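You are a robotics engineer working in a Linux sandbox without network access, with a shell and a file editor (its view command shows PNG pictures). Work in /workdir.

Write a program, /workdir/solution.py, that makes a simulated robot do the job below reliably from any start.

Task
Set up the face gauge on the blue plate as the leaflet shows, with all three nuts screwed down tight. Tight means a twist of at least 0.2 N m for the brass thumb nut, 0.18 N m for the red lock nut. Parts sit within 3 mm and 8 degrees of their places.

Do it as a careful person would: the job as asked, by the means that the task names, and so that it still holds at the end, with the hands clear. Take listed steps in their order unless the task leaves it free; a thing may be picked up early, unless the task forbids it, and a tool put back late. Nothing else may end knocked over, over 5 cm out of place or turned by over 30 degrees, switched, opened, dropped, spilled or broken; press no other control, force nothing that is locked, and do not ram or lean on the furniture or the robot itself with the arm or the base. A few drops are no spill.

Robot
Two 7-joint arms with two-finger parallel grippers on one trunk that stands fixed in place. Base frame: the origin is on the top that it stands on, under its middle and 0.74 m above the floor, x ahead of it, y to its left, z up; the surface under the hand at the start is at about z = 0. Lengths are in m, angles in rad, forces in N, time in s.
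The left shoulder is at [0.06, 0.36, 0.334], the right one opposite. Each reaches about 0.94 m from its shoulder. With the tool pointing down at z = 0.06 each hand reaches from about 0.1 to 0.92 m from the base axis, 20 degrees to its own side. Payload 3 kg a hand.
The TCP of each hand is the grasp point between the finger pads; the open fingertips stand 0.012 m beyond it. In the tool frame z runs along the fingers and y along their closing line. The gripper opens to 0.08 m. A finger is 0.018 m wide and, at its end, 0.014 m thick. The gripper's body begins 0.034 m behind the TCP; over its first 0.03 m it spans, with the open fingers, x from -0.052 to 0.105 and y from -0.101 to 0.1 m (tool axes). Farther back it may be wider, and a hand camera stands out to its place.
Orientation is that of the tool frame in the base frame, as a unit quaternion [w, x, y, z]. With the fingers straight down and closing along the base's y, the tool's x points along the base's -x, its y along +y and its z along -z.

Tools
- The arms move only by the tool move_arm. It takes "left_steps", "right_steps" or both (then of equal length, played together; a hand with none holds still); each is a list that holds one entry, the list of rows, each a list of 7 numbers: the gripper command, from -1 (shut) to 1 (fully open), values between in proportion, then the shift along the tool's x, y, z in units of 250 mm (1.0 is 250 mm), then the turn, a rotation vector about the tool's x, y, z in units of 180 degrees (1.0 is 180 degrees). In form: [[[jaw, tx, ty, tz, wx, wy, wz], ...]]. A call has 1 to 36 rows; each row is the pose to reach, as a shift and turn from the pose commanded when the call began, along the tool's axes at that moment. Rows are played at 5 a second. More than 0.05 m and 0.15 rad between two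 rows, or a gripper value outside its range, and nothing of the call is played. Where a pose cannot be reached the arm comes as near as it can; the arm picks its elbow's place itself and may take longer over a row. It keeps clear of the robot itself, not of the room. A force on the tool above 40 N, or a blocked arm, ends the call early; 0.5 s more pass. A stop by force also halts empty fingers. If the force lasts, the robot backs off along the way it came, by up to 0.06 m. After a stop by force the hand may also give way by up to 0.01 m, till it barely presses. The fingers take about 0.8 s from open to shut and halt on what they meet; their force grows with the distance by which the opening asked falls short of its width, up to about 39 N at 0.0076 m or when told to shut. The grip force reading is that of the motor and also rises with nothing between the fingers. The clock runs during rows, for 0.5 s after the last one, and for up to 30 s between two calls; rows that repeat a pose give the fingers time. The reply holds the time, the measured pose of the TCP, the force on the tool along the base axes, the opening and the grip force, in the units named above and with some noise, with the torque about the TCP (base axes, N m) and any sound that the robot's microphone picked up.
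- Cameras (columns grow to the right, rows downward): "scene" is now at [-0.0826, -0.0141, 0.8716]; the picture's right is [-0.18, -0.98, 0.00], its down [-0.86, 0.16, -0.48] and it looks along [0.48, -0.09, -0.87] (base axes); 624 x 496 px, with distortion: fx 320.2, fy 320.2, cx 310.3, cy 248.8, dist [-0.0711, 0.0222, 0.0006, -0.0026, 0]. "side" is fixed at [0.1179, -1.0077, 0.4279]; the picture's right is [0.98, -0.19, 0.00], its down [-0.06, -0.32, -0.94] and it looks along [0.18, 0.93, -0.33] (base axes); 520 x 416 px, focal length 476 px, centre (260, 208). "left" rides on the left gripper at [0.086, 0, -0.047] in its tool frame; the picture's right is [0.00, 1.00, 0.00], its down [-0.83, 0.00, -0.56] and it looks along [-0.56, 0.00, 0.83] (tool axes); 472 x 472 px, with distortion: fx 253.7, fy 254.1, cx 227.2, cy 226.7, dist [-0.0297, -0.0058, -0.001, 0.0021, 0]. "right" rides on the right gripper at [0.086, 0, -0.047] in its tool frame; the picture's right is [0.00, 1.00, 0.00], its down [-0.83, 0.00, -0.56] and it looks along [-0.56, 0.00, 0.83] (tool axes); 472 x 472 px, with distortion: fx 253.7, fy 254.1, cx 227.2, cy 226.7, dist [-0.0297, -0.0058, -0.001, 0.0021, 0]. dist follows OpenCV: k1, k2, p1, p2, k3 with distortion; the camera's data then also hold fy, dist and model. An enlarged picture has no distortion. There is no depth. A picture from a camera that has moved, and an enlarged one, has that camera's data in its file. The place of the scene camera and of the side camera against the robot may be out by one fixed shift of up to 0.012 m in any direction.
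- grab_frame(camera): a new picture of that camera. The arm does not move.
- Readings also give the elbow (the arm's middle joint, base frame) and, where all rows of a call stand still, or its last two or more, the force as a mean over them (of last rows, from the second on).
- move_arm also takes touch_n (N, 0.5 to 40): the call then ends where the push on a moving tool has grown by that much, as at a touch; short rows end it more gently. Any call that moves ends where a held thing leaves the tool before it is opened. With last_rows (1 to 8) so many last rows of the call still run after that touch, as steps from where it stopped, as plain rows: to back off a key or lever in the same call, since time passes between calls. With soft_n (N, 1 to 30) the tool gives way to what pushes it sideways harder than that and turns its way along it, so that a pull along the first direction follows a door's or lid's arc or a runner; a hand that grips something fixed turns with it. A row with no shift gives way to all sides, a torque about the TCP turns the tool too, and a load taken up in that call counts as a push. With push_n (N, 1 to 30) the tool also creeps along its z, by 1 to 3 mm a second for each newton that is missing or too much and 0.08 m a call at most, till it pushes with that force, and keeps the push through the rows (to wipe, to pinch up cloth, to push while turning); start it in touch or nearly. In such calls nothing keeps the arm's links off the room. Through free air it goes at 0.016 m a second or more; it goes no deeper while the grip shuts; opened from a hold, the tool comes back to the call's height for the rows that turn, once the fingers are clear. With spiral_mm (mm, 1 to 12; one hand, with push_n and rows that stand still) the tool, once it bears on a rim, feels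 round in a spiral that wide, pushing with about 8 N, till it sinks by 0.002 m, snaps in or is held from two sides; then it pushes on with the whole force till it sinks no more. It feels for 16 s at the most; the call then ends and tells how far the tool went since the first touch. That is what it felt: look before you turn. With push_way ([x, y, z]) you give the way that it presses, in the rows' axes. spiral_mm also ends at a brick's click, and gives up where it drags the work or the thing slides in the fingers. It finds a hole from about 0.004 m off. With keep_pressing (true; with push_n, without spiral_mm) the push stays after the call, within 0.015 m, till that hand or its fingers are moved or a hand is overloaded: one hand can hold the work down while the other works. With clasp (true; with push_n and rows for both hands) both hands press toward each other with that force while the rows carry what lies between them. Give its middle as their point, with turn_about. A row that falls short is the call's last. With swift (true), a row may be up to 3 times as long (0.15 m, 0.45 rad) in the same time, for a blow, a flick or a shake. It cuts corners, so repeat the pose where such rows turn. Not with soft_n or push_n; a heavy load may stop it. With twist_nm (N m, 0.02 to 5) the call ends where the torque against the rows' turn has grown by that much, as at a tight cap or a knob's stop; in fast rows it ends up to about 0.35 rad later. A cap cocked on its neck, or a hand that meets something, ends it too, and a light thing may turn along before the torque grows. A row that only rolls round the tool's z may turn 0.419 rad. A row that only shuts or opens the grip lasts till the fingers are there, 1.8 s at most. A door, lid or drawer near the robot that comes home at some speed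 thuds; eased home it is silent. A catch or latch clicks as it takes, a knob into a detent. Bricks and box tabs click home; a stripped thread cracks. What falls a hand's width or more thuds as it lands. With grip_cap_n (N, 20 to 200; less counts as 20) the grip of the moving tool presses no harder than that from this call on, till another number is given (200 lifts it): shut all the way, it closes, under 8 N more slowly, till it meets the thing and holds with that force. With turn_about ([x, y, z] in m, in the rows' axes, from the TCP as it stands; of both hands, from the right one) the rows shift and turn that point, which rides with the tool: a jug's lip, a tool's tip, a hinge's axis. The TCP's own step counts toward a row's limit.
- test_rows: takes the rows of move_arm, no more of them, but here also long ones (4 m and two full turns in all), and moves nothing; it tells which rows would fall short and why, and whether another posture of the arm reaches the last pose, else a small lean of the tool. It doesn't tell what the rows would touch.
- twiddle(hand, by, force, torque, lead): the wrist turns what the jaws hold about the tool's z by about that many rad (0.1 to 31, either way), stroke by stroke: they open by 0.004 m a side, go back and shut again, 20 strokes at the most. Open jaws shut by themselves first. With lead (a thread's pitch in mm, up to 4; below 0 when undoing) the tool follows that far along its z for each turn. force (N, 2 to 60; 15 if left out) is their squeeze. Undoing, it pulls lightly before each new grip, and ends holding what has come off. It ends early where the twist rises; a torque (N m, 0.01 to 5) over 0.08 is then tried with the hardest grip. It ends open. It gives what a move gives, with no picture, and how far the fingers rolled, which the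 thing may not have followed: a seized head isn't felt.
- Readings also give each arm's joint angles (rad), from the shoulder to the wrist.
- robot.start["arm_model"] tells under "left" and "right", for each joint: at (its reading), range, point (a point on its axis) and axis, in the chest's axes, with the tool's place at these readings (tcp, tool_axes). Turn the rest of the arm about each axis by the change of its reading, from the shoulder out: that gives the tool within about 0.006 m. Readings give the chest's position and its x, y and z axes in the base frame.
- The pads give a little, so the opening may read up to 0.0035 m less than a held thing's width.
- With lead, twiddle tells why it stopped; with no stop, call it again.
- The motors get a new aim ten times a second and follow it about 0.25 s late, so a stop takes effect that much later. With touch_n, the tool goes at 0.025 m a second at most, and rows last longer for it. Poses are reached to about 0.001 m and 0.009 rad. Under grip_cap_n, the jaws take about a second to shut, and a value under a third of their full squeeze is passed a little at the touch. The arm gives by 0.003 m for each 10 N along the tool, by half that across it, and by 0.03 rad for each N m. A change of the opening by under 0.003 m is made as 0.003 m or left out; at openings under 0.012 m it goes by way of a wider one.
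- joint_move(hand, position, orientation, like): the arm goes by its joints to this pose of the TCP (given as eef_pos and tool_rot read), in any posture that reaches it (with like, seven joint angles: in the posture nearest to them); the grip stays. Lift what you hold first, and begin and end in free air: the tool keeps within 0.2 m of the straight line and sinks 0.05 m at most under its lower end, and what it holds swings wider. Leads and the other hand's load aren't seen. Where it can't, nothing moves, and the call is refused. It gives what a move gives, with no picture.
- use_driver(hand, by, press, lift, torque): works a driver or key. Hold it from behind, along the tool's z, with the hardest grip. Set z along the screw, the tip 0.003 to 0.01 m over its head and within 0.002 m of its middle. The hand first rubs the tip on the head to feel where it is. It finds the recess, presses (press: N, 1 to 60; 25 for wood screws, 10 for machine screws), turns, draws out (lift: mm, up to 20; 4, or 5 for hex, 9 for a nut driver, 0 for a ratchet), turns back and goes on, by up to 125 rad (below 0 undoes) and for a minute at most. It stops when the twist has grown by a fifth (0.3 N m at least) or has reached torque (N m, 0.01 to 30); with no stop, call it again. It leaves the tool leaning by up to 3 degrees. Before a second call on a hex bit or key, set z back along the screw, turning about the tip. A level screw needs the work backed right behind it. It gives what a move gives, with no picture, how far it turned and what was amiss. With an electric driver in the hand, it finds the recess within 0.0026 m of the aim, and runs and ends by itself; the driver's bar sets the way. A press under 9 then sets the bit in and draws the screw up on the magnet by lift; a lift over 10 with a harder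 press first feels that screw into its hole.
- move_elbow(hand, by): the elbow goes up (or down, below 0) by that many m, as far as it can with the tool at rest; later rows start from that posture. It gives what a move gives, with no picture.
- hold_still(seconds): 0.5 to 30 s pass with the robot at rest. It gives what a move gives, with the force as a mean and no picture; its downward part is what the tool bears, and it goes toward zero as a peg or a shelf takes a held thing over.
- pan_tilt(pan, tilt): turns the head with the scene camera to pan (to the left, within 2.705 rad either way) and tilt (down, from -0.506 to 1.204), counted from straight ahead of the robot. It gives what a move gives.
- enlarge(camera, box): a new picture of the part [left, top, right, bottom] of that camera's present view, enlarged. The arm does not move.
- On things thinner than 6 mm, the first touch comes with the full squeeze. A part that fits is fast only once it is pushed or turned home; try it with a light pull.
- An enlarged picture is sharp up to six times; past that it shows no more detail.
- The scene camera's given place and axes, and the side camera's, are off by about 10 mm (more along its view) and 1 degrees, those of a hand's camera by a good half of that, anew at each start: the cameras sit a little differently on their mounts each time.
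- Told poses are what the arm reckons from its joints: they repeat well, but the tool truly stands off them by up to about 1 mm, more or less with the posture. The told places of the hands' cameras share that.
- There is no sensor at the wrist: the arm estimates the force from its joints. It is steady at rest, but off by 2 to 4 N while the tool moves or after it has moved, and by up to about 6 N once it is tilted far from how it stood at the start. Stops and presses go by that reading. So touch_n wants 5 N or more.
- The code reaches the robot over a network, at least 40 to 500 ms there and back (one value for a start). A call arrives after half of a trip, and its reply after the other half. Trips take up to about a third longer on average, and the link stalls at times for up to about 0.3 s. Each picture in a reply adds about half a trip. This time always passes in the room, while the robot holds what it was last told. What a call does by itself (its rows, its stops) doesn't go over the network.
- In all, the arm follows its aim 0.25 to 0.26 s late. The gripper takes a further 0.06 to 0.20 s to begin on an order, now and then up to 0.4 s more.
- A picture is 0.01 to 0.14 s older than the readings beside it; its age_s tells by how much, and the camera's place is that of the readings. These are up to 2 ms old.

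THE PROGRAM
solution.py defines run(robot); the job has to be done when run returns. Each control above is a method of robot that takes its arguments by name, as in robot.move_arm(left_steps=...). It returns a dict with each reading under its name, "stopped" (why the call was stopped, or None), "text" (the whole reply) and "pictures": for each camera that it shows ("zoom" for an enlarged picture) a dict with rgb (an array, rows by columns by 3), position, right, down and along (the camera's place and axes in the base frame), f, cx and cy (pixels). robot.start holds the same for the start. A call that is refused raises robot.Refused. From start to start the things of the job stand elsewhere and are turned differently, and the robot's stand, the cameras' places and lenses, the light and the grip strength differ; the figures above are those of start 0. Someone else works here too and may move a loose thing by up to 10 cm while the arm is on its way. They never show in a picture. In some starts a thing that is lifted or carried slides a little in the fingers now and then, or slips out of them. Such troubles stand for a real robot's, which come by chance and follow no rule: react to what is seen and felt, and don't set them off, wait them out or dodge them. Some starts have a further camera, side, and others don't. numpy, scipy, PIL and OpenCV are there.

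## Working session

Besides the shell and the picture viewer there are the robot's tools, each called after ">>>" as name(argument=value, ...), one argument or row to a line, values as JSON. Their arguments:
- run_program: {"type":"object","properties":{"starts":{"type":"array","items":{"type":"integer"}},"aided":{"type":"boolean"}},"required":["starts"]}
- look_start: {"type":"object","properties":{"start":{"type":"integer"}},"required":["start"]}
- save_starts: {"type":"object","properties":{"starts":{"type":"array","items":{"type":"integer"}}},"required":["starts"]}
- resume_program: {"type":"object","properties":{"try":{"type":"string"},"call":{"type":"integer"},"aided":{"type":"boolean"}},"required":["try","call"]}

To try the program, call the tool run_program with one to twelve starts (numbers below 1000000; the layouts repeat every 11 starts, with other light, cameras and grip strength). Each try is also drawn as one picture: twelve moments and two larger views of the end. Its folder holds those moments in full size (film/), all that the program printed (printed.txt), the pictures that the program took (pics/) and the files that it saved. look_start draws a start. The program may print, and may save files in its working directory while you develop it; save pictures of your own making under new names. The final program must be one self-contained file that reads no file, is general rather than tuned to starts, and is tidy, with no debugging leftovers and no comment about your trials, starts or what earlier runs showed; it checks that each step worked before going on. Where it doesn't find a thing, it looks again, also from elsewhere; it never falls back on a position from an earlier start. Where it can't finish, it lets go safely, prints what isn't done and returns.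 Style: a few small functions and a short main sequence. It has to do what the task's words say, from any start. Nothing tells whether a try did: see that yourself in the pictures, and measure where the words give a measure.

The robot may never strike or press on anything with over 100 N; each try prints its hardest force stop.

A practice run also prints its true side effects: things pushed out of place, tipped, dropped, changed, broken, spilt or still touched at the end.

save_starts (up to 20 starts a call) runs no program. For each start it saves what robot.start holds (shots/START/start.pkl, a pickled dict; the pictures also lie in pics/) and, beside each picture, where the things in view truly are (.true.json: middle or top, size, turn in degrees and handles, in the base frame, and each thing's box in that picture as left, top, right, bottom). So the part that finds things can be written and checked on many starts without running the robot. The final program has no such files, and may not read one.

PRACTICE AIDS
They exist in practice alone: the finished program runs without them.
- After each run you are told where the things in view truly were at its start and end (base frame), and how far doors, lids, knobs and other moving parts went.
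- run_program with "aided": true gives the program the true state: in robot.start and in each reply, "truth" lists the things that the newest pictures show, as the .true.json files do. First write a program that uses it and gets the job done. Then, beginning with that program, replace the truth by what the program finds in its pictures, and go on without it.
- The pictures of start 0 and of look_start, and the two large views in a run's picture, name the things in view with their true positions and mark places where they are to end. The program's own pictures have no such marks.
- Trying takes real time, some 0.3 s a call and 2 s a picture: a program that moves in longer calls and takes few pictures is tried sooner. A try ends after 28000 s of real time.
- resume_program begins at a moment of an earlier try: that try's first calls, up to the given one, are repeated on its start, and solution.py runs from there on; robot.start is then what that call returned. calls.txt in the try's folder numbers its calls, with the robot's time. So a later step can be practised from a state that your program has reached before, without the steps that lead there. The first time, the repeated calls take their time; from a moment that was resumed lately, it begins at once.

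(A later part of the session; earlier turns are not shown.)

```bash
cd /workdir && cat src/75_taking* src/80_job* src/90_main*
```

```text
# ---------------------------------------------------------------- taking and leaving

HOME = 1.8 * MM


def close_in(arm, T):
    """Takes the open hand along its fingers to T, feeling for anything in the way; tells whether it got there."""
    start, before = arm.tool.copy(), T @ shift(z=-SET_BACK)
    if not arm.can_move(before, T):
        log("cannot", arm.name)  # DEBUG
        return False
    if arm.move(before, touch_n=12):
        arm.settle(before)
        arm.slide(T[:3, 3] - before[:3, 3], pace=0.004, hold=2, touch_n=8)
    log("in", arm.reply["stopped"], (change(T, arm.tool) / [MM, MM, MM, DEG, DEG, DEG]).round(2))  # DEBUG
    if gap(arm.tool, T)[0] < 2.5 * MM:
        return True
    arm.move(before, start)
    return False


def close_on(arm, thing, width):
    """Shuts the jaws on a thing; the reading that follows makes sure that it is between them."""
    arm.set_jaws(SHUT)
    log("closed", arm.name, arm.width / MM, "of", width / MM, arm.reply[f"{arm.name}_grasp_force"], arm.force)  # DEBUG
    if not arm.spans(width):
        arm.set_jaws(max(arm.width, width) + 8 * MM)
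        arm.move(arm.tool @ shift(z=-LOOK_BACK), pace=0.012)
        raise Lost(thing, thing.middle(), f"the fingers did not close on the {thing.kind.name}")
    arm.load, arm.span, thing.in_hand = thing, width, inverse(arm.tool) @ thing.pose


def let_go(arm, play):
    """Opens the jaws just enough and draws the hand back along its fingers."""
    arm.load = None
    arm.set_jaws(arm.span + play)
    arm.slide(-0.02 * arm.tool[:3, 2], pace=0.007, hold=0)
    arm.slide((0.02 - LOOK_BACK) * arm.tool[:3, 2])


def leave(arm, play):
    """Lets go of the held thing where it is."""
    thing = arm.load
    thing.pose, thing.in_hand = arm.tool @ thing.in_hand, None
    let_go(arm, play)


def held_grip(arm):
    return Grip(inverse(arm.load.in_hand), arm.span, 0.0)


def approach(bench, hold):
    """Brings the arm to the start of a hold's way; a hold that it cannot get to is not tried again."""
    if not bench.bring(hold.arm, hold.joints, hold.station.spot):
        bench.barred.append(hold)
        raise Trouble(f"the {hold.arm.name} arm found no way")


def pick(bench, thing, hold, plan):
    """Picks up a thing. Where a close look shows that the hold will not do, plan() gives one anew."""
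    for _ in range(4):
        arm = hold.arm
        log("hold", thing.kind.name, thing.middle(), arm.name, describe(hold.grip), hold.cost, hold.play)  # DEBUG
        approach(bench, hold)
        arm.set_jaws(hold.grip.width + hold.play)
        last, expected = hold, thing.pose
        inspect(bench, arm, thing)
        as_expected = np.less(gap(expected, thing.pose), (5 * MM, 0.2)).all()
        hold = as_expected and own_station(bench, thing).hold(arm, last.grip, last.cost + 2) or plan()
        if hold is None:
            return
        if hold.arm is arm and np.less(gap(arm.tool, hold.station.way(hold.tool, True)[0]), (0.025, 0.3)).all():
            break
    else:
        bench.barred.append(hold)
        return
    if abs(hold.grip.width + hold.play - last.grip.width - last.play) > MM:
        arm.set_jaws(hold.grip.width + hold.play)
    if not close_in(arm, hold.tool):
        bench.barred.append(hold)
        bench.doubt = thing.middle()
        raise Trouble(f"the hand did not get to the {thing.kind.name}")
    close_on(arm, thing, hold.grip.width)
    thing.tries = 0
    arm.slide(hold.station.rise[1], pace=0.007, hold=0)
    arm.slide(hold.station.rise[-1] - hold.station.rise[1])


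def lower(arm, goal, above, force):
    """Lowers the held part from that height over its goal until it is there or bears on something; gives the height left."""
    tip = arm.load.in_hand[:3, 3]
    arm.move(shift(z=above) @ goal)
    arm.settle(shift(z=above) @ goal, tip)
    arm.slide(-(above + 0.3 * MM) * Z, pace=0.003, hold=2, touch_n=force)
    log("lowered", bool(arm.reply["stopped"]), ((apply(arm.tool, tip) - apply(goal, tip)) / MM).round(2), arm.force)  # DEBUG
    return arm.tool[2, 3] - goal[2, 3]


def feel_in(arm, goal):
    """Feels round for the hole with the part pressed on its rim; gives the height left."""
    arm.play(arm.rows([arm.tool], hold=3), push_n=10, spiral_mm=3, push_way=(-arm.tool[2, :3]).tolist())
    log("spiral", arm.reply["stopped"], (change(goal, arm.tool)[:3] / MM).round(2), arm.force)  # DEBUG
    return arm.tool[2, 3] - goal[2, 3]


def press_home(arm, seat, goal):
    """Lowers the held part into its seat, feeling for the way in if it bears on the rim."""
    if lower(arm, goal, seat.depth + 0.004, 12) > HOME and feel_in(arm, goal) > HOME:
        name = arm.load.kind.name
        arm.slide((goal[2, 3] + seat.depth + 0.018 - arm.tool[2, 3]) * Z, pace=0.01)
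        raise Trouble(f"the {name} did not go into its seat")


def twiddle(arm, seat, by):
    """Turns the nut between the jaws by so many radians at most; tells whether its twist has risen past what is asked."""
    arm.read(arm.robot.twiddle(hand=arm.name, by=by, force=15, torque=1.1 * seat.twist, lead=math.copysign(seat.lead, by)))
    arm.jaws = arm.span + TWIDDLE_PLAY
    log("twiddle", arm.tool[:3, 3], arm.force, arm.joints[6], arm.width, brief(arm.reply))  # DEBUG
    return "torque asked for" in (arm.reply["stopped"] or "")


def nip_up(arm, seat):
    """Gives a tight nut a slow last turn in the hardest grip, for a margin on its twist."""
    back = arm.tool @ turn(-0.6 * Z)
    if arm.can_move(back):
        arm.move(back)
    arm.set_jaws(SHUT)
    log("nip from", arm.joints[6], arm.reply[f"{arm.name}_wrist_torque"], arm.reply[f"{arm.name}_grasp_force"], yaws(arm))  # DEBUG
    arm.move(*(arm.tool @ turn(step * Z) for step in np.linspace(0.05, 0.6, 12)), twist_nm=2 * seat.twist)
    log("nip to", arm.joints[6], arm.reply[f"{arm.name}_wrist_torque"], brief(arm.reply), yaws(arm))  # DEBUG


def run_down(arm, seat, goal):
    """Turns the nut down its thread, keeping the fingers level with it, and nips it up; tells whether it got tight."""
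    level = arm.tool[2, 3]
    for _ in range(5):
        if twiddle(arm, seat, 31):
            nip_up(arm, seat)
            return True
        level = max(goal[2, 3], level - arm.reply["fingers rolled"] / (2 * math.pi) * seat.lead * MM)
        arm.slide((level - arm.tool[2, 3]) * Z)
    return False


def screw_down(bench, arm, seat, goal):
    """Sets the held nut on its thread and screws it down; tells whether it is tight at the foot of the thread."""
    if lower(arm, goal, seat.depth + 0.004, 6) > seat.depth - 2 * MM:
        feel_in(arm, goal)
    thing, grip = arm.load, held_grip(arm)
    thing.pose, thing.in_hand, arm.load = arm.tool @ thing.in_hand, None, None
    for attempt in range(3):
        if attempt:
            if not close_in(arm, thing.pose @ shift(*-grip.tool[:2, 3]) @ grip.tool):
                continue
            twiddle(arm, seat, -2 * math.pi)
        tight = run_down(arm, seat, goal)
        thing.pose = thing.kind.nearest(thing.pose, arm.tool @ inverse(grip.tool))
        let_go(arm, TWIDDLE_PLAY)
        height = height_in_seat(bench, arm, thing, seat)
        if height is None and not tight:
            raise Lost(thing, goal[:3, 3], f"the {thing.kind.name} is not on its thread")
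        if tight and (height or 0) < 4 * MM:
            return True
    return False


def insert(bench, arm, seat, hold):
    """Puts the held part in its seat, and makes sure by touch and by eye that it is home."""
    thing = arm.load
    thing.tries += 1
    approach(bench, hold)
    arm.move(shift(z=seat.depth + 0.018) @ hold.tool, touch_n=12)
    place = sight_seat(bench, arm, seat)
    measure_load(arm)
    goal = thing.kind.nearest(place, arm.tool @ thing.in_hand) @ inverse(thing.in_hand)
    if np.greater(gap(goal, hold.tool), (4 * MM, 0.06)).any():
        return
    if seat.lead:
        seat.slack = not screw_down(bench, arm, seat, goal)
        return seat.fill(thing, seat_pose(bench, seat))
    press_home(arm, seat, goal)
    leave(arm, hold.play)
    height = height_in_seat(bench, arm, thing, seat)
    if height is None:
        raise Lost(thing, place[:3, 3], f"the {thing.kind.name} does not show in its seat")
    if height < 4 * MM:
        seat.fill(thing, seat_pose(bench, seat))


def put_down(bench, arm):
    """Lays the held thing on a free spot of the table."""
    thing = arm.load
    measure_load(arm)
    hold = spare_station(bench, thing, arm.tool[:3, 3]).hold(arm, held_grip(arm))
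    if hold is None:
        bench.barred.clear()
        raise Trouble(f"there is no room to lay the {thing.kind.name} down")
    approach(bench, hold)
    lower(arm, hold.tool, 0.012, 8)
    leave(arm, 10 * MM)
    thing.pose, thing.examined, thing.shifts = hold.tool @ inverse(hold.grip.tool), False, thing.shifts + 1
    thing.pose[2, 3] -= thing.corners()[:, 2].min()


def plan_take(bench, giver, target):
    """The grip with which the other hand can take the held thing over and bring it to the target, or None."""
    give = held_grip(giver)
    best = two_handed(bench, giver.load.kind, [(0.0, give)], lambda _: [Hold(0.0, giver, give)], target)
    return best and best[2]


def hand_over(bench, giver, take, target):
    """Passes the held thing to the other hand."""
    thing, taker = giver.load, bench.other(giver)
    thing.tries += 1
    log("hand over", describe(held_grip(giver)), describe(take))  # DEBUG
    bench.park(taker)
    if not any(travel(giver, bench.obstacles(giver), joints) for _, _, joints in meetings(bench, giver, held_grip(giver), take)[:4]):
        raise Trouble("the hands found no place to meet")
    measure_load(giver)
    T = giver.tool @ thing.in_hand
    way = [T @ take.tool @ shift(z=-back) for back in (LOOK_BACK, 0)]
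    posture = crowding(held_grip(giver), take) < np.inf and bench.obstacles(taker).posture(taker, *way, hands=False)
    if not posture:
        raise Trouble("the other hand cannot come to the part")
    taker.set_jaws(take.width + 8 * MM)
    bench.go(taker, posture[1])
    view, covers = taker.look(apply(T, thing.shape.corners), border=0.012), [(fingers(round(giver.width, 4)), giver.tool)]
    view = view.reduced(6000 / view.scale(T[:3, 3]))
    seen = fit([view], thing.shape, T, NEARLY * [1, 1, 2, 3, 3, 1.5], (16, 12, 9, 7, 5, 4, 3, 2), covers)
    log("offered", view.number, support([view], thing.shape, seen, covers), (change(T, seen) / [MM, MM, MM, DEG, DEG, DEG]).round(2))  # DEBUG
    thing.pose = thing.kind.nearest(seen, T) if support([view], thing.shape, seen, covers) > 0.3 else T
    giver.read(taker.reply)
    if not close_in(taker, thing.pose @ take.tool):
        raise Trouble("the other hand did not get to the part")
    close_on(taker, thing, take.width)
    giver.read(taker.reply)
    let_go(giver, 5 * MM)
    bench.park(giver)


# ---------------------------------------------------------------- the job

def find_in_seat(bench, seat):
    """Looks from some side whether a part that has gone missing is in the seat; tells whether it is."""
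    thing = Thing(seat.kind, seat_pose(bench, seat))
    arm = take_vantage(bench, bench.arms, thing.middle(), 0.2, RANDOM.uniform(0, 2 * math.pi, 4))
    height = height_in_seat(bench, arm, thing, seat) if arm else None
    if height is not None:
        bench.things.append(thing)
        if height < 4 * MM and not seat.lead:
            seat.fill(thing, seat_pose(bench, seat))
    return height is not None


def find_again(bench, seat):
    """Looks for what was lost or moved: in the seat and close by first, then with the head, then all over the bench."""
    place = seat_pose(bench, seat)[:3, 3]
    near, bench.doubt = place if bench.doubt is None else bench.doubt, None
    kinds = [kind for kind in KINDS.values() if kind.name in PINCHES and bench.missing(kind)]
    if seat.kind in kinds and np.linalg.norm((near - place)[:2]) < 0.08 and any(find_in_seat(bench, seat) for _ in range(2)):
        return
    if kinds:
        glance(bench, near)
    if not kinds or any(bench.missing(kind) for kind in kinds):
        survey(bench, bench_picture(bench), (0.6, 0.38))
    search(bench, [seat.kind, *kinds], near)
    if not bench.loose(seat.kind):
        raise Trouble(f"no {seat.kind.name} was found")


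def examine(bench, thing):
    """Takes a close look at a thing from wherever a hand's camera can see it."""
    thing.examined = True
    arm = take_vantage(bench, bench.arms, thing.middle(), 0.2)
    if arm:
        inspect(bench, arm, thing)


def shift_aside(bench, thing):
    """Moves a loose thing to a free spot; tells whether there was a way to."""
    hold = thing.kind.name in PINCHES and plan_shift(bench, thing)
    if hold:
        log("shift aside", thing.kind.name)  # DEBUG
        pick(bench, thing, hold, lambda: plan_shift(bench, thing))
        if hold.arm.load or bench.other(hold.arm).load:
            put_down(bench, bench.holder())
    return bool(hold)


def in_the_way(bench, seat):
    """The loose things that lie where the seat's part has to go."""
    place = seat_pose(bench, seat)
    return [thing for thing in bench.loose() if any(
        clearance(thing.shape, thing.pose, [(seat.kind.shape, shift(z=up) @ place)]) < 2 * MM for up in (0, seat.depth / 2, seat.depth))]


def make_way(bench, seat, things):
    """Moves one thing that may be keeping these parts from the seat: one on or near the seat, one near them, or one of them."""
    crowded = not one_handed(bench.arms, seat.kind, seat_station(bench, things[0], seat))
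    spots = np.array([seat_pose(bench, seat)[:3, 3]] if crowded else [thing.middle() for thing in things])
    apart = {other: np.linalg.norm(spots - other.middle(), axis=1).min() - other.shape.radius for other in bench.loose()}
    nearby = sorted((other for other in apart if apart[other] < 0.08), key=lambda other: (other.shifts, other not in things, apart[other]))
    if not any(shift_aside(bench, other) for other in in_the_way(bench, seat) or nearby):
        bench.barred.clear()
        bench.doubt = spots[0]
        raise Trouble(f"there is no way to take the {seat.kind.name}")


def fetch(bench, seat):
    """Picks up a part for the seat, or else moves what keeps it from that."""
    place, blocking = seat_pose(bench, seat)[:3, 3], in_the_way(bench, seat)
    things = sorted(bench.loose(seat.kind), key=lambda thing: np.linalg.norm(thing.middle() - place) - thing.pose[2, 2] - 3 * (thing in blocking))
    for thing in things:
        hold = set(blocking) <= {thing} and plan_pick(bench, thing, seat)
        if hold:
            return pick(bench, thing, hold, lambda: plan_pick(bench, thing, seat))
    unsure = next((thing for thing in blocking or things if not thing.examined), None)
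    return examine(bench, unsure) if unsure else make_way(bench, seat, things)


def deliver(bench, arm, seat):
    """Takes the held thing one stage nearer to the seat: into it, into the other hand, or to a better place to be gripped."""
    if arm.load.kind is not seat.kind or arm.load.tries >= 3:
        return put_down(bench, arm)
    target = seat_station(bench, arm.load, seat, above=MM)
    hold = target.hold(arm, held_grip(arm))
    log("deliver", hold and hold.cost, describe(held_grip(arm)))  # DEBUG
    if not hold or hold.cost > 14:
        measure_load(arm)
        hold, take = target.hold(arm, held_grip(arm)), plan_take(bench, arm, target)
        if take and (not hold or hold.cost > 14):
            return hand_over(bench, arm, take, target)
    return insert(bench, arm, seat, hold) if hold else put_down(bench, arm)


def recover(bench, seat, trouble):
    """Forgets where a lost thing was, looks at one that has slid, and lifts the hands and their load clear of the work."""
    if isinstance(trouble, Lost) and not bench.holder():
        bench.things.remove(trouble.thing)
        bench.doubt, bench.unsure = trouble.near, [(seat.kind.shape, seat_pose(bench, seat))]
    for arm in bench.arms:
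        if arm.load and isinstance(trouble, Slid):
            measure_load(arm, slid=0.018)
        lowest = apply(arm.tool @ arm.load.in_hand, arm.load.shape.corners)[:, 2].min() if arm.load else np.inf
        rise = max(0.1 - arm.tool[2, 3], 0.06 - lowest)
        if rise > MM:
            arm.slide(rise * Z, pace=0.015, touch_n=10)


def install(bench, seat):
    """Gets a part into its seat, going on from whatever state each stage leaves."""
    trouble = None
    for _ in range(40):
        try:
            if trouble:
                pending, trouble = trouble, None
                recover(bench, seat, pending)
            if bench.holder():
                deliver(bench, bench.holder(), seat)
            elif bench.doubt is not None or not bench.loose(seat.kind):
                find_again(bench, seat)
            else:
                fetch(bench, seat)
        except (Trouble, bench.robot.Refused) as error:
            trouble = error
            print(f"{seat.kind.name}: {error}")
            log("TROUBLE", error)  # DEBUG
        if seat.thing:
            bench.barred.clear()
            bench.unsure = []
            return
    raise Trouble(f"the {seat.kind.name} could not be fitted")


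def clear_away(bench):
    """Lays down whatever is still held and takes both hands away from the work."""
    for _ in range(3):
        try:
            if bench.holder():
                put_down(bench, bench.holder())
            for arm in bench.arms:
                bench.park(arm)
            return
        except (Trouble, bench.robot.Refused) as error:
            print(error)


def run(robot):
    bench = Bench(robot)
    seats = [seat for step in leaflet_steps() for seat in step]
    try:
        get_bearings(bench)
        for seat in seats:
            install(bench, seat)
    except (Trouble, robot.Refused) as error:
        print(error)
    clear_away(bench)
    undone = [f"a {seat.kind.name} is not {'tight' if seat.thing else 'fitted'}" for seat in seats if seat.slack or not seat.thing]
    print("Not done: " + "; ".join(undone) if undone else "The face gauge is set up and its three nuts are tight.")
```

```bash
cd /workdir && cat src/55_grips* src/60_bench*
```

```text
# ---------------------------------------------------------------- grips

Grip = collections.namedtuple("Grip", "tool width cost")
# Where a kind may be pinched, in mm: a frame whose y is the closing line, the width there, the x and z ranges
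# of the faces that the pads meet, and the x and z values at which the pads may be set on them.
ACROSS, ENDWISE = np.eye(4), turn(math.pi / 2 * X)
PINCHES = {
    "button": [(ACROSS, 12.06, (0, 0), (0, 11.2), [0], [-5, 6, 8, 10]), (ACROSS, 7.9, (0, 0), (-10.7, 0), [0], [-9.5, -5.5]),
               (ENDWISE, 24, (-1.8, 1.8), (-1.8, 1.8), [0], [0])],
    "pilot": [(ACROSS, 24.46, (0, 0), (0, 31.4), [0], [1, 8, 16, 22, 28]),
              (shift(z=9.25 * MM) @ ENDWISE, 49.3, (-2, 2), (-2, 2), [0], [0])],
    "ring": [(ACROSS, 52.1, (0, 0), (0.7, 14.5), [0], [6.5, 9])]
            + [(shift(x=x * MM), 2 * math.sqrt(26.05 ** 2 - x ** 2), (0, 0), (7, 14.5), [math.copysign(8, x)], [9, 11])
               for x in (-4.5, 4.5, -8, 8)],
    "sleeve": [(ACROSS, 18.04, (0, 0), (0, 27.4), [0], [3, 10, 16, 19, 23]),
               (shift(z=13.65 * MM) @ ENDWISE, 27.3, (-2, 2), (-2, 2), [0], [0])],
    "brass nut": [(ACROSS, 26.2, (0, 0), (4.7, 14.2), [0], [6, 9, 10, 12])],
    "red nut": [(ACROSS, 25.2, (0, 0), (4.7, 14.2), [0], [6, 9, 10, 12])],
    "clamp": [(ACROSS, 21.7, (-28.8, 14.3), (0, 11), [-20, -8, 4, 12], [5, 6, 9]),
              (shift(z=5.5 * MM) @ ENDWISE, 11, (-28.8, 14.3), (-10.8, 10.8), [-22, 6], [0]),
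              (shift(x=1.05 * MM) @ turn(math.pi / 2 * Z), 59.7, (-5.9, 5.9), (0, 4.3), [0], [6])],
    "column": [(ACROSS, 19.6, (-9.8, 9.8), (0, 58.2), [0], [10, 29, 48, 52])],
    "dial": [(pose(DIAL_HEAD) @ turn(math.pi / 2 * Z), 15.75, (-14, 14), (-14, 14), [-6, 0, 6], [0, 6]),
             (ACROSS, 23.4, (-67, 13.9), (0, 13.9), [-35, -22, -10], [4, 7])]}


@functools.cache
def grips(kind):
    """The ways to hold a kind, as tool poses in its frame, with a cost that is low for a firm hold."""
    found = []
    for frame, width, xs, zs, at_x, at_z in PINCHES[kind.name]:
        face = apply(frame, block(np.linspace(*xs, 1 + 20 * (xs[0] < xs[1])), [0], np.linspace(*zs, 41)))
        depths = (7.5, 2) if kind.name in ("pilot", "sleeve", "dial") else (7.5,)
        flips = (0, math.pi) if kind.order == 1 else (0,)
        asides = (0, -4, 4, -6, 6) if kind.name == "button" else (0, -4, 4)
        pitches = [0] if kind.order == ROUND and abs(frame[2, 1]) > 0.9 else [*range(-165, 181, 15), -23, 23]
        for x, z, pitch, flip, aside, depth in itertools.product(at_x, at_z, pitches, flips, asides, depths):
            G = frame @ shift(x * MM, 0, z * MM) @ turn(pitch * DEG * Y) @ DOWN @ turn(flip * Z) @ shift(aside * MM, 0, -depth * MM)
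            held = apply(inverse(G), face)
            held = held[(np.abs(held[:, 0]) < 8.5 * MM) & (np.abs(held[:, 2] - 2.5 * MM) < 9 * MM)]
            spread = math.sqrt(held.var(0).sum()) if len(held) else 0
            if spread > 0.9 * MM and box_distance(apply(inverse(G), kind.shape.cloud), hand_boxes((width + 7) * MM)[2:]).min() > 3 * MM:
                if box_distance(apply(inverse(G), kind.shape.cloud), hand_boxes((width + 0.6) * MM)[:2]).min() > 0:
                    lever = np.linalg.norm(apply(G, held.mean(0)) - kind.shape.middle)
                    found.append(Grip(G, width * MM, 4 * MM / spread + (held[:, 0].mean() / (4 * MM)) ** 2 + (lever / 0.03) ** 2))
    return sorted(found, key=lambda grip: grip.cost)


def symmetries(kind):
    return np.array([turn(2 * math.pi * i / kind.order * Z) for i in range(kind.order)])


Hold = collections.namedtuple("Hold", "cost arm grip tool joints play station", defaults=[None] * 4)
LOOK_BACK, SET_BACK, LIFT, TWIDDLE_PLAY = 0.08, 0.028, 0.07, 12 * MM


def way_up(thing, covers):
    """The shifts that lift a thing: straight up, or slanting away from what hangs over it or stands close by."""
    ways = [np.vstack([0 * Z, 0.02 * Z + np.outer(np.linspace(0, LIFT - 0.01, 5), unit(Z + slant))])
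            for slant in (0 * Z, *circle(400, 0, sides=8), *circle(900, 0, sides=8))]
    guards = [(GUARDED[FOOT] if shape is FOOT else shape, T) for shape, T in covers if shape in GUARDED]

    def room(T):
        apart = min(shape.distance(apply(inverse(place) @ T, [thing.shape.middle]))[0] for shape, place in guards)
        return min(0.012, clearance(thing.shape, T, covers)) + 0.1 * min(0.115, apart)

    return max(ways, key=lambda way: min(room(pose(step) @ thing.pose) for step in way[2:]))


class Station:
    """A place where a part is to be taken or left, in any of some poses, and the holds that work there."""

    def __init__(self, bench, thing, poses, depth=0.0, taking=False, turning=False, costs=0.0):
        self.thing, self.poses, self.taking, self.turning, self.costs = thing, np.array(poses), taking, turning, costs
        self.covers, self.spot = bench.solids(thing), apply(poses[0], thing.shape.middle)
        self.rise = way_up(thing, self.covers) if taking else np.outer(np.linspace(0, depth + LIFT, 6), Z)
        self.obstacles = {arm: bench.room(arm, self.spot, thing) for arm in bench.arms}
        self.barred, self.reaches, self.fits = bench.barred, {}, {}

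    def way(self, T, empty):
        """Tool poses on the way to or from T, the farthest first: along the fingers when empty, else upward; both with the slant."""
        if empty:
            return [shift(*share * self.rise[-1, :2]) @ T @ shift(z=-back)
                    for back, share in ((LOOK_BACK, 1), (0.05, 0.42), (SET_BACK, 0), (0.015, 0), (0, 0))]
        return [pose(step) @ T for step in self.rise[::-1]]

    def tilts(self, grip):
        """For each pose, the cost of the tool's lean; infinite where the hand would be in the table."""
        tools = self.poses @ grip.tool
        lowest = (tools[:, 2, :3] @ hand_corners(grip.width).T).min(1) + tools[:, 2, 3]
        leans, off_axis = np.arccos(np.clip(-tools[:, 2, 2], -1, 1)), np.square(grip.tool[:2, 3] / (2.5 * MM)).sum()
        costs = self.costs + np.square(leans / 0.5) + self.turning * off_axis
        return np.where((lowest > 0.6 * MM) & (leans < (0.1 if self.turning else 1.6)), costs, np.inf)

    def squeeze(self, T, width):
        """The cost of the narrow gaps round a hand at T and on its way, and how much wider the jaws may open."""
        key = (T.tobytes(), width)
        if key not in self.fits:
            options = [(self.narrowness(T, width, TWIDDLE_PLAY if self.turning else 8 * MM), 8 * MM)]
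            if options[0][0] > 1 and not self.turning:
                options.append((self.narrowness(T, width, 4.5 * MM) + 1, 4.5 * MM))
            self.fits[key] = min(options)
        return self.fits[key]

    def narrowness(self, T, width, play):
        boxes = hand_boxes(width + play)
        boxes[0, 0, 1], boxes[1, 1, 1] = width / 2, -width / 2
        wanted, least = (np.where(np.arange(len(boxes)) < 2, *pair) * MM for pair in ((3, 9), (0.8, 2)))
        poses = self.way(T, self.taking)[::-1] + (self.way(T, not self.taking)[:-1] if T[2, 2] > -0.99 or self.rise[-1, :2].any() else [])
        poses += [T @ turn(a * DEG * Z) for a in range(15, 360, 15) if self.turning]
        gaps, obstacles = wanted, next(iter(self.obstacles.values()))
        for place in poses:
            gaps = np.minimum(gaps, obstacles.box_gaps(place, boxes))
            if (gaps < least).any():
                return np.inf
        shortfall = np.square(1 - gaps / wanted)
        return 4 * shortfall[:2].max() + 6 * shortfall[2:].max()

    def reach(self, arm, T):
        """Cost and first posture of an arm's way to T, or None; poses that are much the same share one answer."""
        key = (arm, tuple((T[:3, 3] / 0.015).round()), tuple((T[:3, :3] / 0.05).round().ravel()))
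        if key not in self.reaches:
            way = self.way(T, self.taking)
            found = self.obstacles[arm].posture(arm, way[0], way[2], T)
            if found:
                cost, joints = found
                cost += 0.04 * np.square(joints - arm.joints).sum() + self.turning * joints[6] ** 2
                cost += 1.5 * sum(arm is hold.arm and gap(T, hold.tool)[0] < 0.05 for hold in self.barred)
                if T[2, 2] > -0.99:
                    cost += 5 * (not self.obstacles[arm].posture(arm, self.way(T, not self.taking)[0], T, near=joints))
                if self.taking:
                    points = apply(self.thing.pose, self.thing.shape.cloud[::5])
                    cost += 4 * (1 - unhidden(points, (way[0] @ LENS)[:3, 3], self.covers).mean())
                found = cost, joints
            self.reaches[key] = found
        return self.reaches[key]

    def hold(self, arm, grip, limit=np.inf):
        """The best hold with this arm and grip, or None if none costs less than the limit."""
        best, tilts = None, self.tilts(grip)
        for i in np.argsort(tilts):
            if tilts[i] >= limit:
                break
            T = self.poses[i] @ grip.tool
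            if any(arm is hold.arm and np.less(gap(T, hold.tool), (0.01, 0.35)).all() for hold in self.barred):
                continue
            narrow, play = self.squeeze(T, grip.width)
            found = self.reach(arm, T) if tilts[i] + narrow < limit else None
            if found and tilts[i] + narrow + found[0] < limit:
                limit = tilts[i] + narrow + found[0]
                best = Hold(limit, arm, grip, T, found[1], play, self)
        return best


# ---------------------------------------------------------------- choosing holds

# A search ends once no grip that is left could be better than the best so far by more than this.
GOOD_ENOUGH, TOO_COSTLY = 3.0, 40.0


def ranked(kind, *stations):
    """The grips that the table allows at all these stations, each with the least that it can cost, the best first."""
    options = [(grip.cost + sum(station.tilts(grip).min() for station in stations), grip) for grip in grips(kind)]
    return sorted((option for option in options if option[0] < TOO_COSTLY), key=lambda option: option[0])


def one_handed(arms, kind, *stations, limit=TOO_COSTLY):
    """Cost and first hold of the best grip that works at each of the stations in turn, or None."""
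    best = None
    for least, grip in ranked(kind, *stations):
        if least + GOOD_ENOUGH > limit:
            break
        for arm in arms:
            cost, holds = least, []
            for station in stations:
                cost -= station.tilts(grip).min()
                holds.append(station.hold(arm, grip, limit - cost))
                if holds[-1] is None:
                    break
                cost += holds[-1].cost
            else:
                limit, best = cost, (cost, holds[0])
    return best


@functools.lru_cache(maxsize=64)
def hand_frame(width):
    """Points on the edges of a hand that closes on that width, and its boxes drawn out along its way back."""
    boxes = hand_boxes(width + 5 * MM)
    boxes[0, 0, 1], boxes[1, 1, 1] = width / 2, -width / 2
    points = [along(a, b, 4 * MM if i < 6 else 0.01) for i, corners in enumerate(box_corners(boxes))
              for a, b in itertools.combinations(corners, 2) if (a != b).sum() == 1]
    corners = box_corners(boxes).reshape(-1, 3)
    boxes[:, 0, 2] -= LOOK_BACK
    return np.vstack([corners] + points), boxes


def crowding(first, second):
    """The cost of how close two hands come that hold the same part, on their ways in and out."""
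    shortfall = 0.0
    for one, other in ((first, second), (second, first)):
        points, boxes = apply(inverse(other.tool) @ one.tool, hand_frame(one.width)[0]), hand_frame(other.width)[1]
        if box_distance(points[:16], boxes[:2]).min() < 0.9 * MM:
            return np.inf
        gaps = box_distance(points, boxes)
        if gaps[:6].min() < 0.9 * MM or gaps[6:].min() < 4 * MM:
            return np.inf
        shortfall = max(shortfall, 1 - gaps[:6].min() / (3 * MM), 1 - gaps[6:].min() / (15 * MM))
    return 5 * shortfall ** 2


def takeovers(kind, grip):
    """A grip as it may be set on the part from each of its like sides."""
    return [grip._replace(tool=S @ grip.tool) for S in symmetries(kind)[::max(1, kind.order // 4)]]


def two_handed(bench, kind, gives, holds_for, target, limit=TOO_COSTLY):
    """Cost, first hold and second grip of the best way to the target with a hand-over, or None.

    gives are ranked grips for the first hand; holds_for gives the holds that one of them allows."""
    takes, best = ranked(kind, target), None
    first, second = functools.cache(lambda i: holds_for(gives[i][1])), functools.cache(lambda arm, j: target.hold(arm, takes[j][1]))
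    sums = np.add.outer([least for least, _ in gives], [least for least, _ in takes])
    for i, j in zip(*np.unravel_index(np.argsort(sums, None)[:30000], sums.shape)):
        if sums[i, j] + 2 * GOOD_ENOUGH > limit:
            break
        give = gives[i][1]
        options = [(crowding(give, take), take) for take in takeovers(kind, takes[j][1]) if give.tool[:3, 2] @ take.tool[:3, 2] < 0.3]
        crowded, take = min(options, key=lambda option: option[0], default=(np.inf, None))
        for hold in first(i) if sums[i, j] + crowded + GOOD_ENOUGH < limit else ():
            leave = second(bench.other(hold.arm), j)
            if leave and give.cost + hold.cost + crowded + take.cost + leave.cost < limit:
                limit = give.cost + hold.cost + crowded + take.cost + leave.cost
                best = limit, hold, take
    return best


def meetings(bench, giver, give, take):
    """Where two hands can meet over the bench: (cost, the part's pose, the giver's posture), the best first."""
    taker, found = bench.other(giver), []
    room = Obstacles(bench.solids())
    across = swing(give.tool[:3, 2] - take.tool[:3, 2], -giver.side * Y)
    for roll, yaw, slope in itertools.product(range(0, 360, 30), (0, -35, 35), (0, -35, 35)):
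        R = turn(yaw * DEG * Z) @ turn(slope * DEG * X) @ turn(roll * DEG * Y) @ across
        if max((R @ grip.tool)[2, 2] for grip in (give, take)) > 0.3:
            continue
        for place in ((0.3, 0, 0.22), (0.38, 0, 0.32)):
            T = pose(place) @ R @ pose(-give.tool[:3, 3])
            ways = [(arm, [T @ grip.tool @ shift(z=-LOOK_BACK), T @ grip.tool]) for arm, grip in ((giver, give), (taker, take))]
            postures = [room.posture(arm, *way[::-1] if arm is giver else way) for arm, way in ways]
            if all(postures) and min(room.box_gaps(tool, hand_boxes(0.04)).min() for _, way in ways for tool in way) > 0.025:
                found.append((postures[0][0] + postures[1][0] + 10 * place[2], T, postures[0][1]))
    return sorted(found, key=lambda meeting: meeting[0])


# ---------------------------------------------------------------- the bench

class Thing:
    """One thing on the bench or in a hand."""

    def __init__(self, kind, T):
        self.kind, self.shape, self.pose = kind, kind.shape, T
        self.in_hand, self.seated, self.examined = None, False, False
        self.tries, self.shifts = 0, 0

    def middle(self):
        return apply(self.pose, self.shape.middle)

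    def corners(self):
        return apply(self.pose, self.shape.corners)


# Until the bench has been seen, all the room that its things could take is kept clear.
UNSEEN_PARTS = Shape([block((150, 560), (-230, 560), (100, 110)), block((150, 560), (-560, -230), (100, 110))], step=0.05, spacing=0.02)
UNSEEN_LEAFLET = Shape([np.vstack([block((490, 800), (-480, 480), (0,)), block((600, 800), (-480, 480), (262,))])], step=0.05, spacing=0.02)


class Bench:
    """What is known of the bench, and the two arms that work at it."""

    def __init__(self, robot):
        self.robot, self.arms = robot, [Arm(robot, name) for name in ("left", "right")]
        self.fixtures = {MAST: [np.eye(4)], FOOT: [arm.foot for arm in self.arms], UNSEEN_PARTS: [np.eye(4)], UNSEEN_LEAFLET: [np.eye(4)]}
        self.things, self.plate, self.head_mount = [], None, np.eye(4)
        # Places where nothing was on a closer look, holds that failed, and a place where things were not as expected.
        self.ghosts, self.barred, self.doubt = [], [], None
        # What may be standing in a seat unseen; the arms keep off it while they search.
        self.unsure = []

    def other(self, arm):
        return self.arms[arm is self.arms[0]]

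    def holder(self):
        return next((arm for arm in self.arms if arm.load), None)

    def solids(self, *without):
        """Everything that stands on the table, as (shape, pose) pairs."""
        return ([(shape, T) for shape, places in self.fixtures.items() for T in places]
                + [(thing.shape, thing.pose) for thing in self.things if thing.in_hand is None and thing not in without])

    def loose(self, kind=None):
        return [thing for thing in self.things if not thing.seated and thing.in_hand is None and kind in (None, thing.kind)]

    def missing(self, kind):
        return COUNTS.get(kind.name, 1) - sum(thing.kind is kind for thing in self.things)

    def obstacles(self, arm):
        other = self.other(arm)
        return Obstacles(self.solids() + ([] if self.holder() else self.unsure), other.balls(other.joints)[0])

    def room(self, arm, point, *without):
        """The obstacles for an arm that works at a point while the other keeps aside."""
        other = self.other(arm)
        return Obstacles(self.solids(*without), other.balls(other.aside(point))[0])

    def go(self, arm, joints):
        if not travel(arm, self.obstacles(arm), joints):
            raise Trouble(f"the {arm.name} arm found no way")

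    def park(self, arm):
        if not arm.is_at(PARKED) and not arm.is_at(RAISED):
            self.go(arm, PARKED)

    def bring(self, arm, joints, point):
        """Takes one arm to a posture for work at a point, with the other out of its way; tells whether it got there."""
        other = self.other(arm)
        self.park(other)
        if not other.is_at(other.aside(point)) and self.obstacles(arm).arm_gaps(arm, joints)[0, 3:].min() < 0.06:
            if not travel(other, self.obstacles(other), other.aside(point)):
                self.park(arm)
                self.go(other, other.aside(point))
        return travel(arm, self.obstacles(arm), joints)


def bench_picture(bench):
    """The whole bench as the head sees it past the parked arms, put together from six enlarged pictures."""
    robot, zoom = bench.robot, 4
    for arm in bench.arms:
        bench.park(arm)
    plain = robot.grab_frame(camera="scene")["pictures"]["scene"]
    view = View("scene", plain, bench.head_mount)
    corners = view.project(BENCH * [1, 1.04, 1] - 0.02 * X)
    low, high = np.maximum(corners.min(0), 0), np.minimum(corners.max(0), view.size)
    tile = np.ceil(1.12 * ((high - low) / [3, 2] / view.size).max() * view.size)
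    size, centre = (zoom * (high - low)).astype(int), zoom * (view.centre - low)
    total = np.zeros((size[1], size[0], 4), np.float32)
    for share in itertools.product((0, 0.5, 1), (0, 1)):
        corner = np.floor(low + np.maximum(high - low - tile, 0) * share)
        piece = robot.enlarge(camera="scene", box=[int(edge) for edge in np.r_[corner, corner + tile]])["pictures"]["zoom"]
        rgb, gain = np.asarray(piece["rgb"]), zoom * view.f / piece["f"]
        fade = np.outer(*(np.minimum(np.arange(count), np.arange(count)[::-1]) + 0.1 for count in rgb.shape[:2]))[..., None]
        warp = np.c_[gain * np.eye(2), centre - gain * np.array([piece["cx"], piece["cy"]])]
        total += cv2.warpAffine(np.dstack([rgb * fade, fade]).astype(np.float32), warp, size)
    rgb = (total[..., :3] / (total[..., 3:] + 1e-6)).round().astype(np.uint8)
    view = View("scene", {**plain, "rgb": rgb, "f": zoom * view.f, "cx": centre[0], "cy": centre[1]}, bench.head_mount)
    view.balls = [ball for arm in bench.arms for ball in zip(arm.balls(arm.joints)[0], ALL_RADII)]
    record(view)  # DEBUG
    return view


def vantages(bench, arms, target, distance, yaws, tilts):
    """(cost, arm, posture) for the clear places from which a hand's camera looks at a point, the best first."""
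    ring = target + np.vstack([circle(30, 0, sides=8), circle(70, 0, sides=12)])
    solids, found = bench.solids(), []
    for arm in arms:
        room = bench.room(arm, target)
        for yaw, tilt in itertools.product(yaws, tilts):
            R = turn(-arm.side * yaw * Z) @ DOWN @ turn(tilt * Y)
            T = pose(target - apply(R @ LENS, distance * Z)) @ R
            posture = room.posture(arm, T, near=arm.joints) if room.box_gaps(T, hand_boxes(WIDE_OPEN)).min() > 0.015 else None
            if posture:
                found.append((posture[0] + 10 * (1 - unhidden(ring, (T @ LENS)[:3, 3], solids).mean()), arm, posture[1]))
    return sorted(found, key=lambda option: option[0])


def take_vantage(bench, arms, target, distance, yaws=np.arange(8) * math.pi / 4, tilts=(0, 0.45, -0.25)):
    """Takes one of these arms to a vantage; gives that arm, or None."""
    options = vantages(bench, arms, target, distance, yaws, tilts)[:3]
    return next((arm for _, arm, joints in options if bench.bring(arm, joints, target)), None)


def calibrate(bench, plate):
    """Finds the true mounts of the hands' cameras and the plate's pose, from three sides of the plate with each hand."""
    sightings = []
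    for arm, (yaws, tilts) in itertools.product(bench.arms, (((0, 0.3, -0.3), [0]), ((0.2, 0.6, -0.2), [0.55]), ((2.8, 2.5, 2.2), [0, 0.2]))):
        if take_vantage(bench, [arm], apply(plate, PLATE.middle * [1, 1, 0]), 0.26, yaws, tilts):
            view = arm.look(apply(plate, PLATE.corners), border=0.012 if sightings else 0.035)
            score, seen = sight_plate(view, plate) if sightings else (0, None)
            seen = seen if score > 0.45 else find_plate(view)
            if seen is not None:
                sightings.append((view, seen))
                plate = shift(*seen[:2, 3], PLATE_TOP) @ turn(heading(seen) * Z)
    if any(sum(view.camera == arm.name for view, _ in sightings) < 2 for arm in bench.arms):
        raise Trouble("the hands' cameras could not be set up on the plate")
    bench.plate, mounts = solve_mounts(sightings, plate)
    for arm in bench.arms:
        arm.mount = mounts[arm.name]


def collect(bench, finder, passes):
    """Adds the things that are missing and show in the finder's picture, the surest first."""
    for least, kinds in itertools.product(passes, LOOKALIKES):
        column = KINDS["column"]
        for rack in bench.loose(KINDS["rack"]) if column in kinds and bench.missing(column) else ():
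            T = finder.fitted(COLUMN, rack.pose @ IN_RACK, RESTING)
            if support([finder.view], COLUMN, T, finder.known) > 0.4:
                bench.things.append(Thing(column, T))
                finder.account_for(COLUMN, T)
        wanted = {kind: bench.missing(kind) for kind in kinds if bench.missing(kind)}
        bench.things += [Thing(kind, T) for kind, T in finder.find(wanted, least)]


def survey(bench, view, passes):
    """Forgets the loose things that a picture should show and does not, then looks in it for all that is missing."""
    eye, loose = view.pose[:3, 3], sorted(bench.loose(), key=lambda thing: -thing.shape.radius)
    shown = [thing for thing in loose if view.inside(view.project(thing.corners()), 10).all()
             and unhidden(thing.corners(), eye, bench.solids(thing) + view.covers).mean() > 0.6]
    finder = Finder(view, bench.solids(*shown), view.balls + [(ghost, 6 * MM) for ghost in bench.ghosts if view.camera == "scene"])
    for thing in shown:
        score, T = finder.best(thing.kind, thing.pose)
        log("check", thing.kind.name, score, gap(T, thing.pose)[0])  # DEBUG
        if score > min(passes) - 0.05:
            thing.pose = T if gap(T, thing.pose)[0] > 2 * MM else thing.pose
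            finder.account_for(thing.shape, T)
        else:
            bench.things.remove(thing)
    collect(bench, finder, passes)


def glance(bench, point):
    """Surveys the table round a point with a hand's camera."""
    arm = take_vantage(bench, bench.arms, point * [1, 1, 0] + 0.02 * Z, 0.27)
    if arm:
        survey(bench, arm.look(point * [1, 1, 0] + 0.02 * Z, border=0.13), [0.52])


def search(bench, kinds, near):
    """Looks over the bench with the hands' cameras, from near a point outward, till nothing of these kinds is missing."""
    points = [np.array([x, y, 0]) for x in (0.12, 0.3, 0.48) for y in (-0.4, -0.2, 0, 0.2, 0.4) if x > 0.2 or abs(y) < 0.3]
    for point in sorted(points + [-0.15 * Y, 0.15 * Y], key=lambda point: np.linalg.norm(point - near)):
        if any(bench.missing(kind) for kind in kinds):
            glance(bench, point)


def get_bearings(bench):
    """Finds the plate, sets up the cameras on it, and finds everything else."""
    for arm in bench.arms:
        arm.move(shift(z=max(0, 0.42 - arm.tool[2, 3])) @ arm.tool, pace=0.04)
    bench.robot.pan_tilt(pan=0.0, tilt=1.15)
    for _ in range(3):
        view = bench_picture(bench)
        seen = find_plate(view)
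        if seen is not None:
            break
    else:
        raise Trouble("the blue plate was not found")
    calibrate(bench, shift(*seen[:2, 3], PLATE_TOP) @ turn(heading(seen) * Z))
    view.pose = bench.plate @ inverse(seen) @ view.pose
    bench.head_mount = inverse(view.told) @ view.pose
    bench.fixtures[PLATE] = bench.fixtures[LABEL] = [bench.plate]
    del bench.fixtures[UNSEEN_PARTS]
    leaflet = find_leaflet(view)
    if leaflet is not None:
        del bench.fixtures[UNSEEN_LEAFLET]
        bench.fixtures[LEAFLET] = [leaflet]
    survey(bench, view, (0.6, 0.38))
    search(bench, KINDS.values(), 0.1 * X)
```

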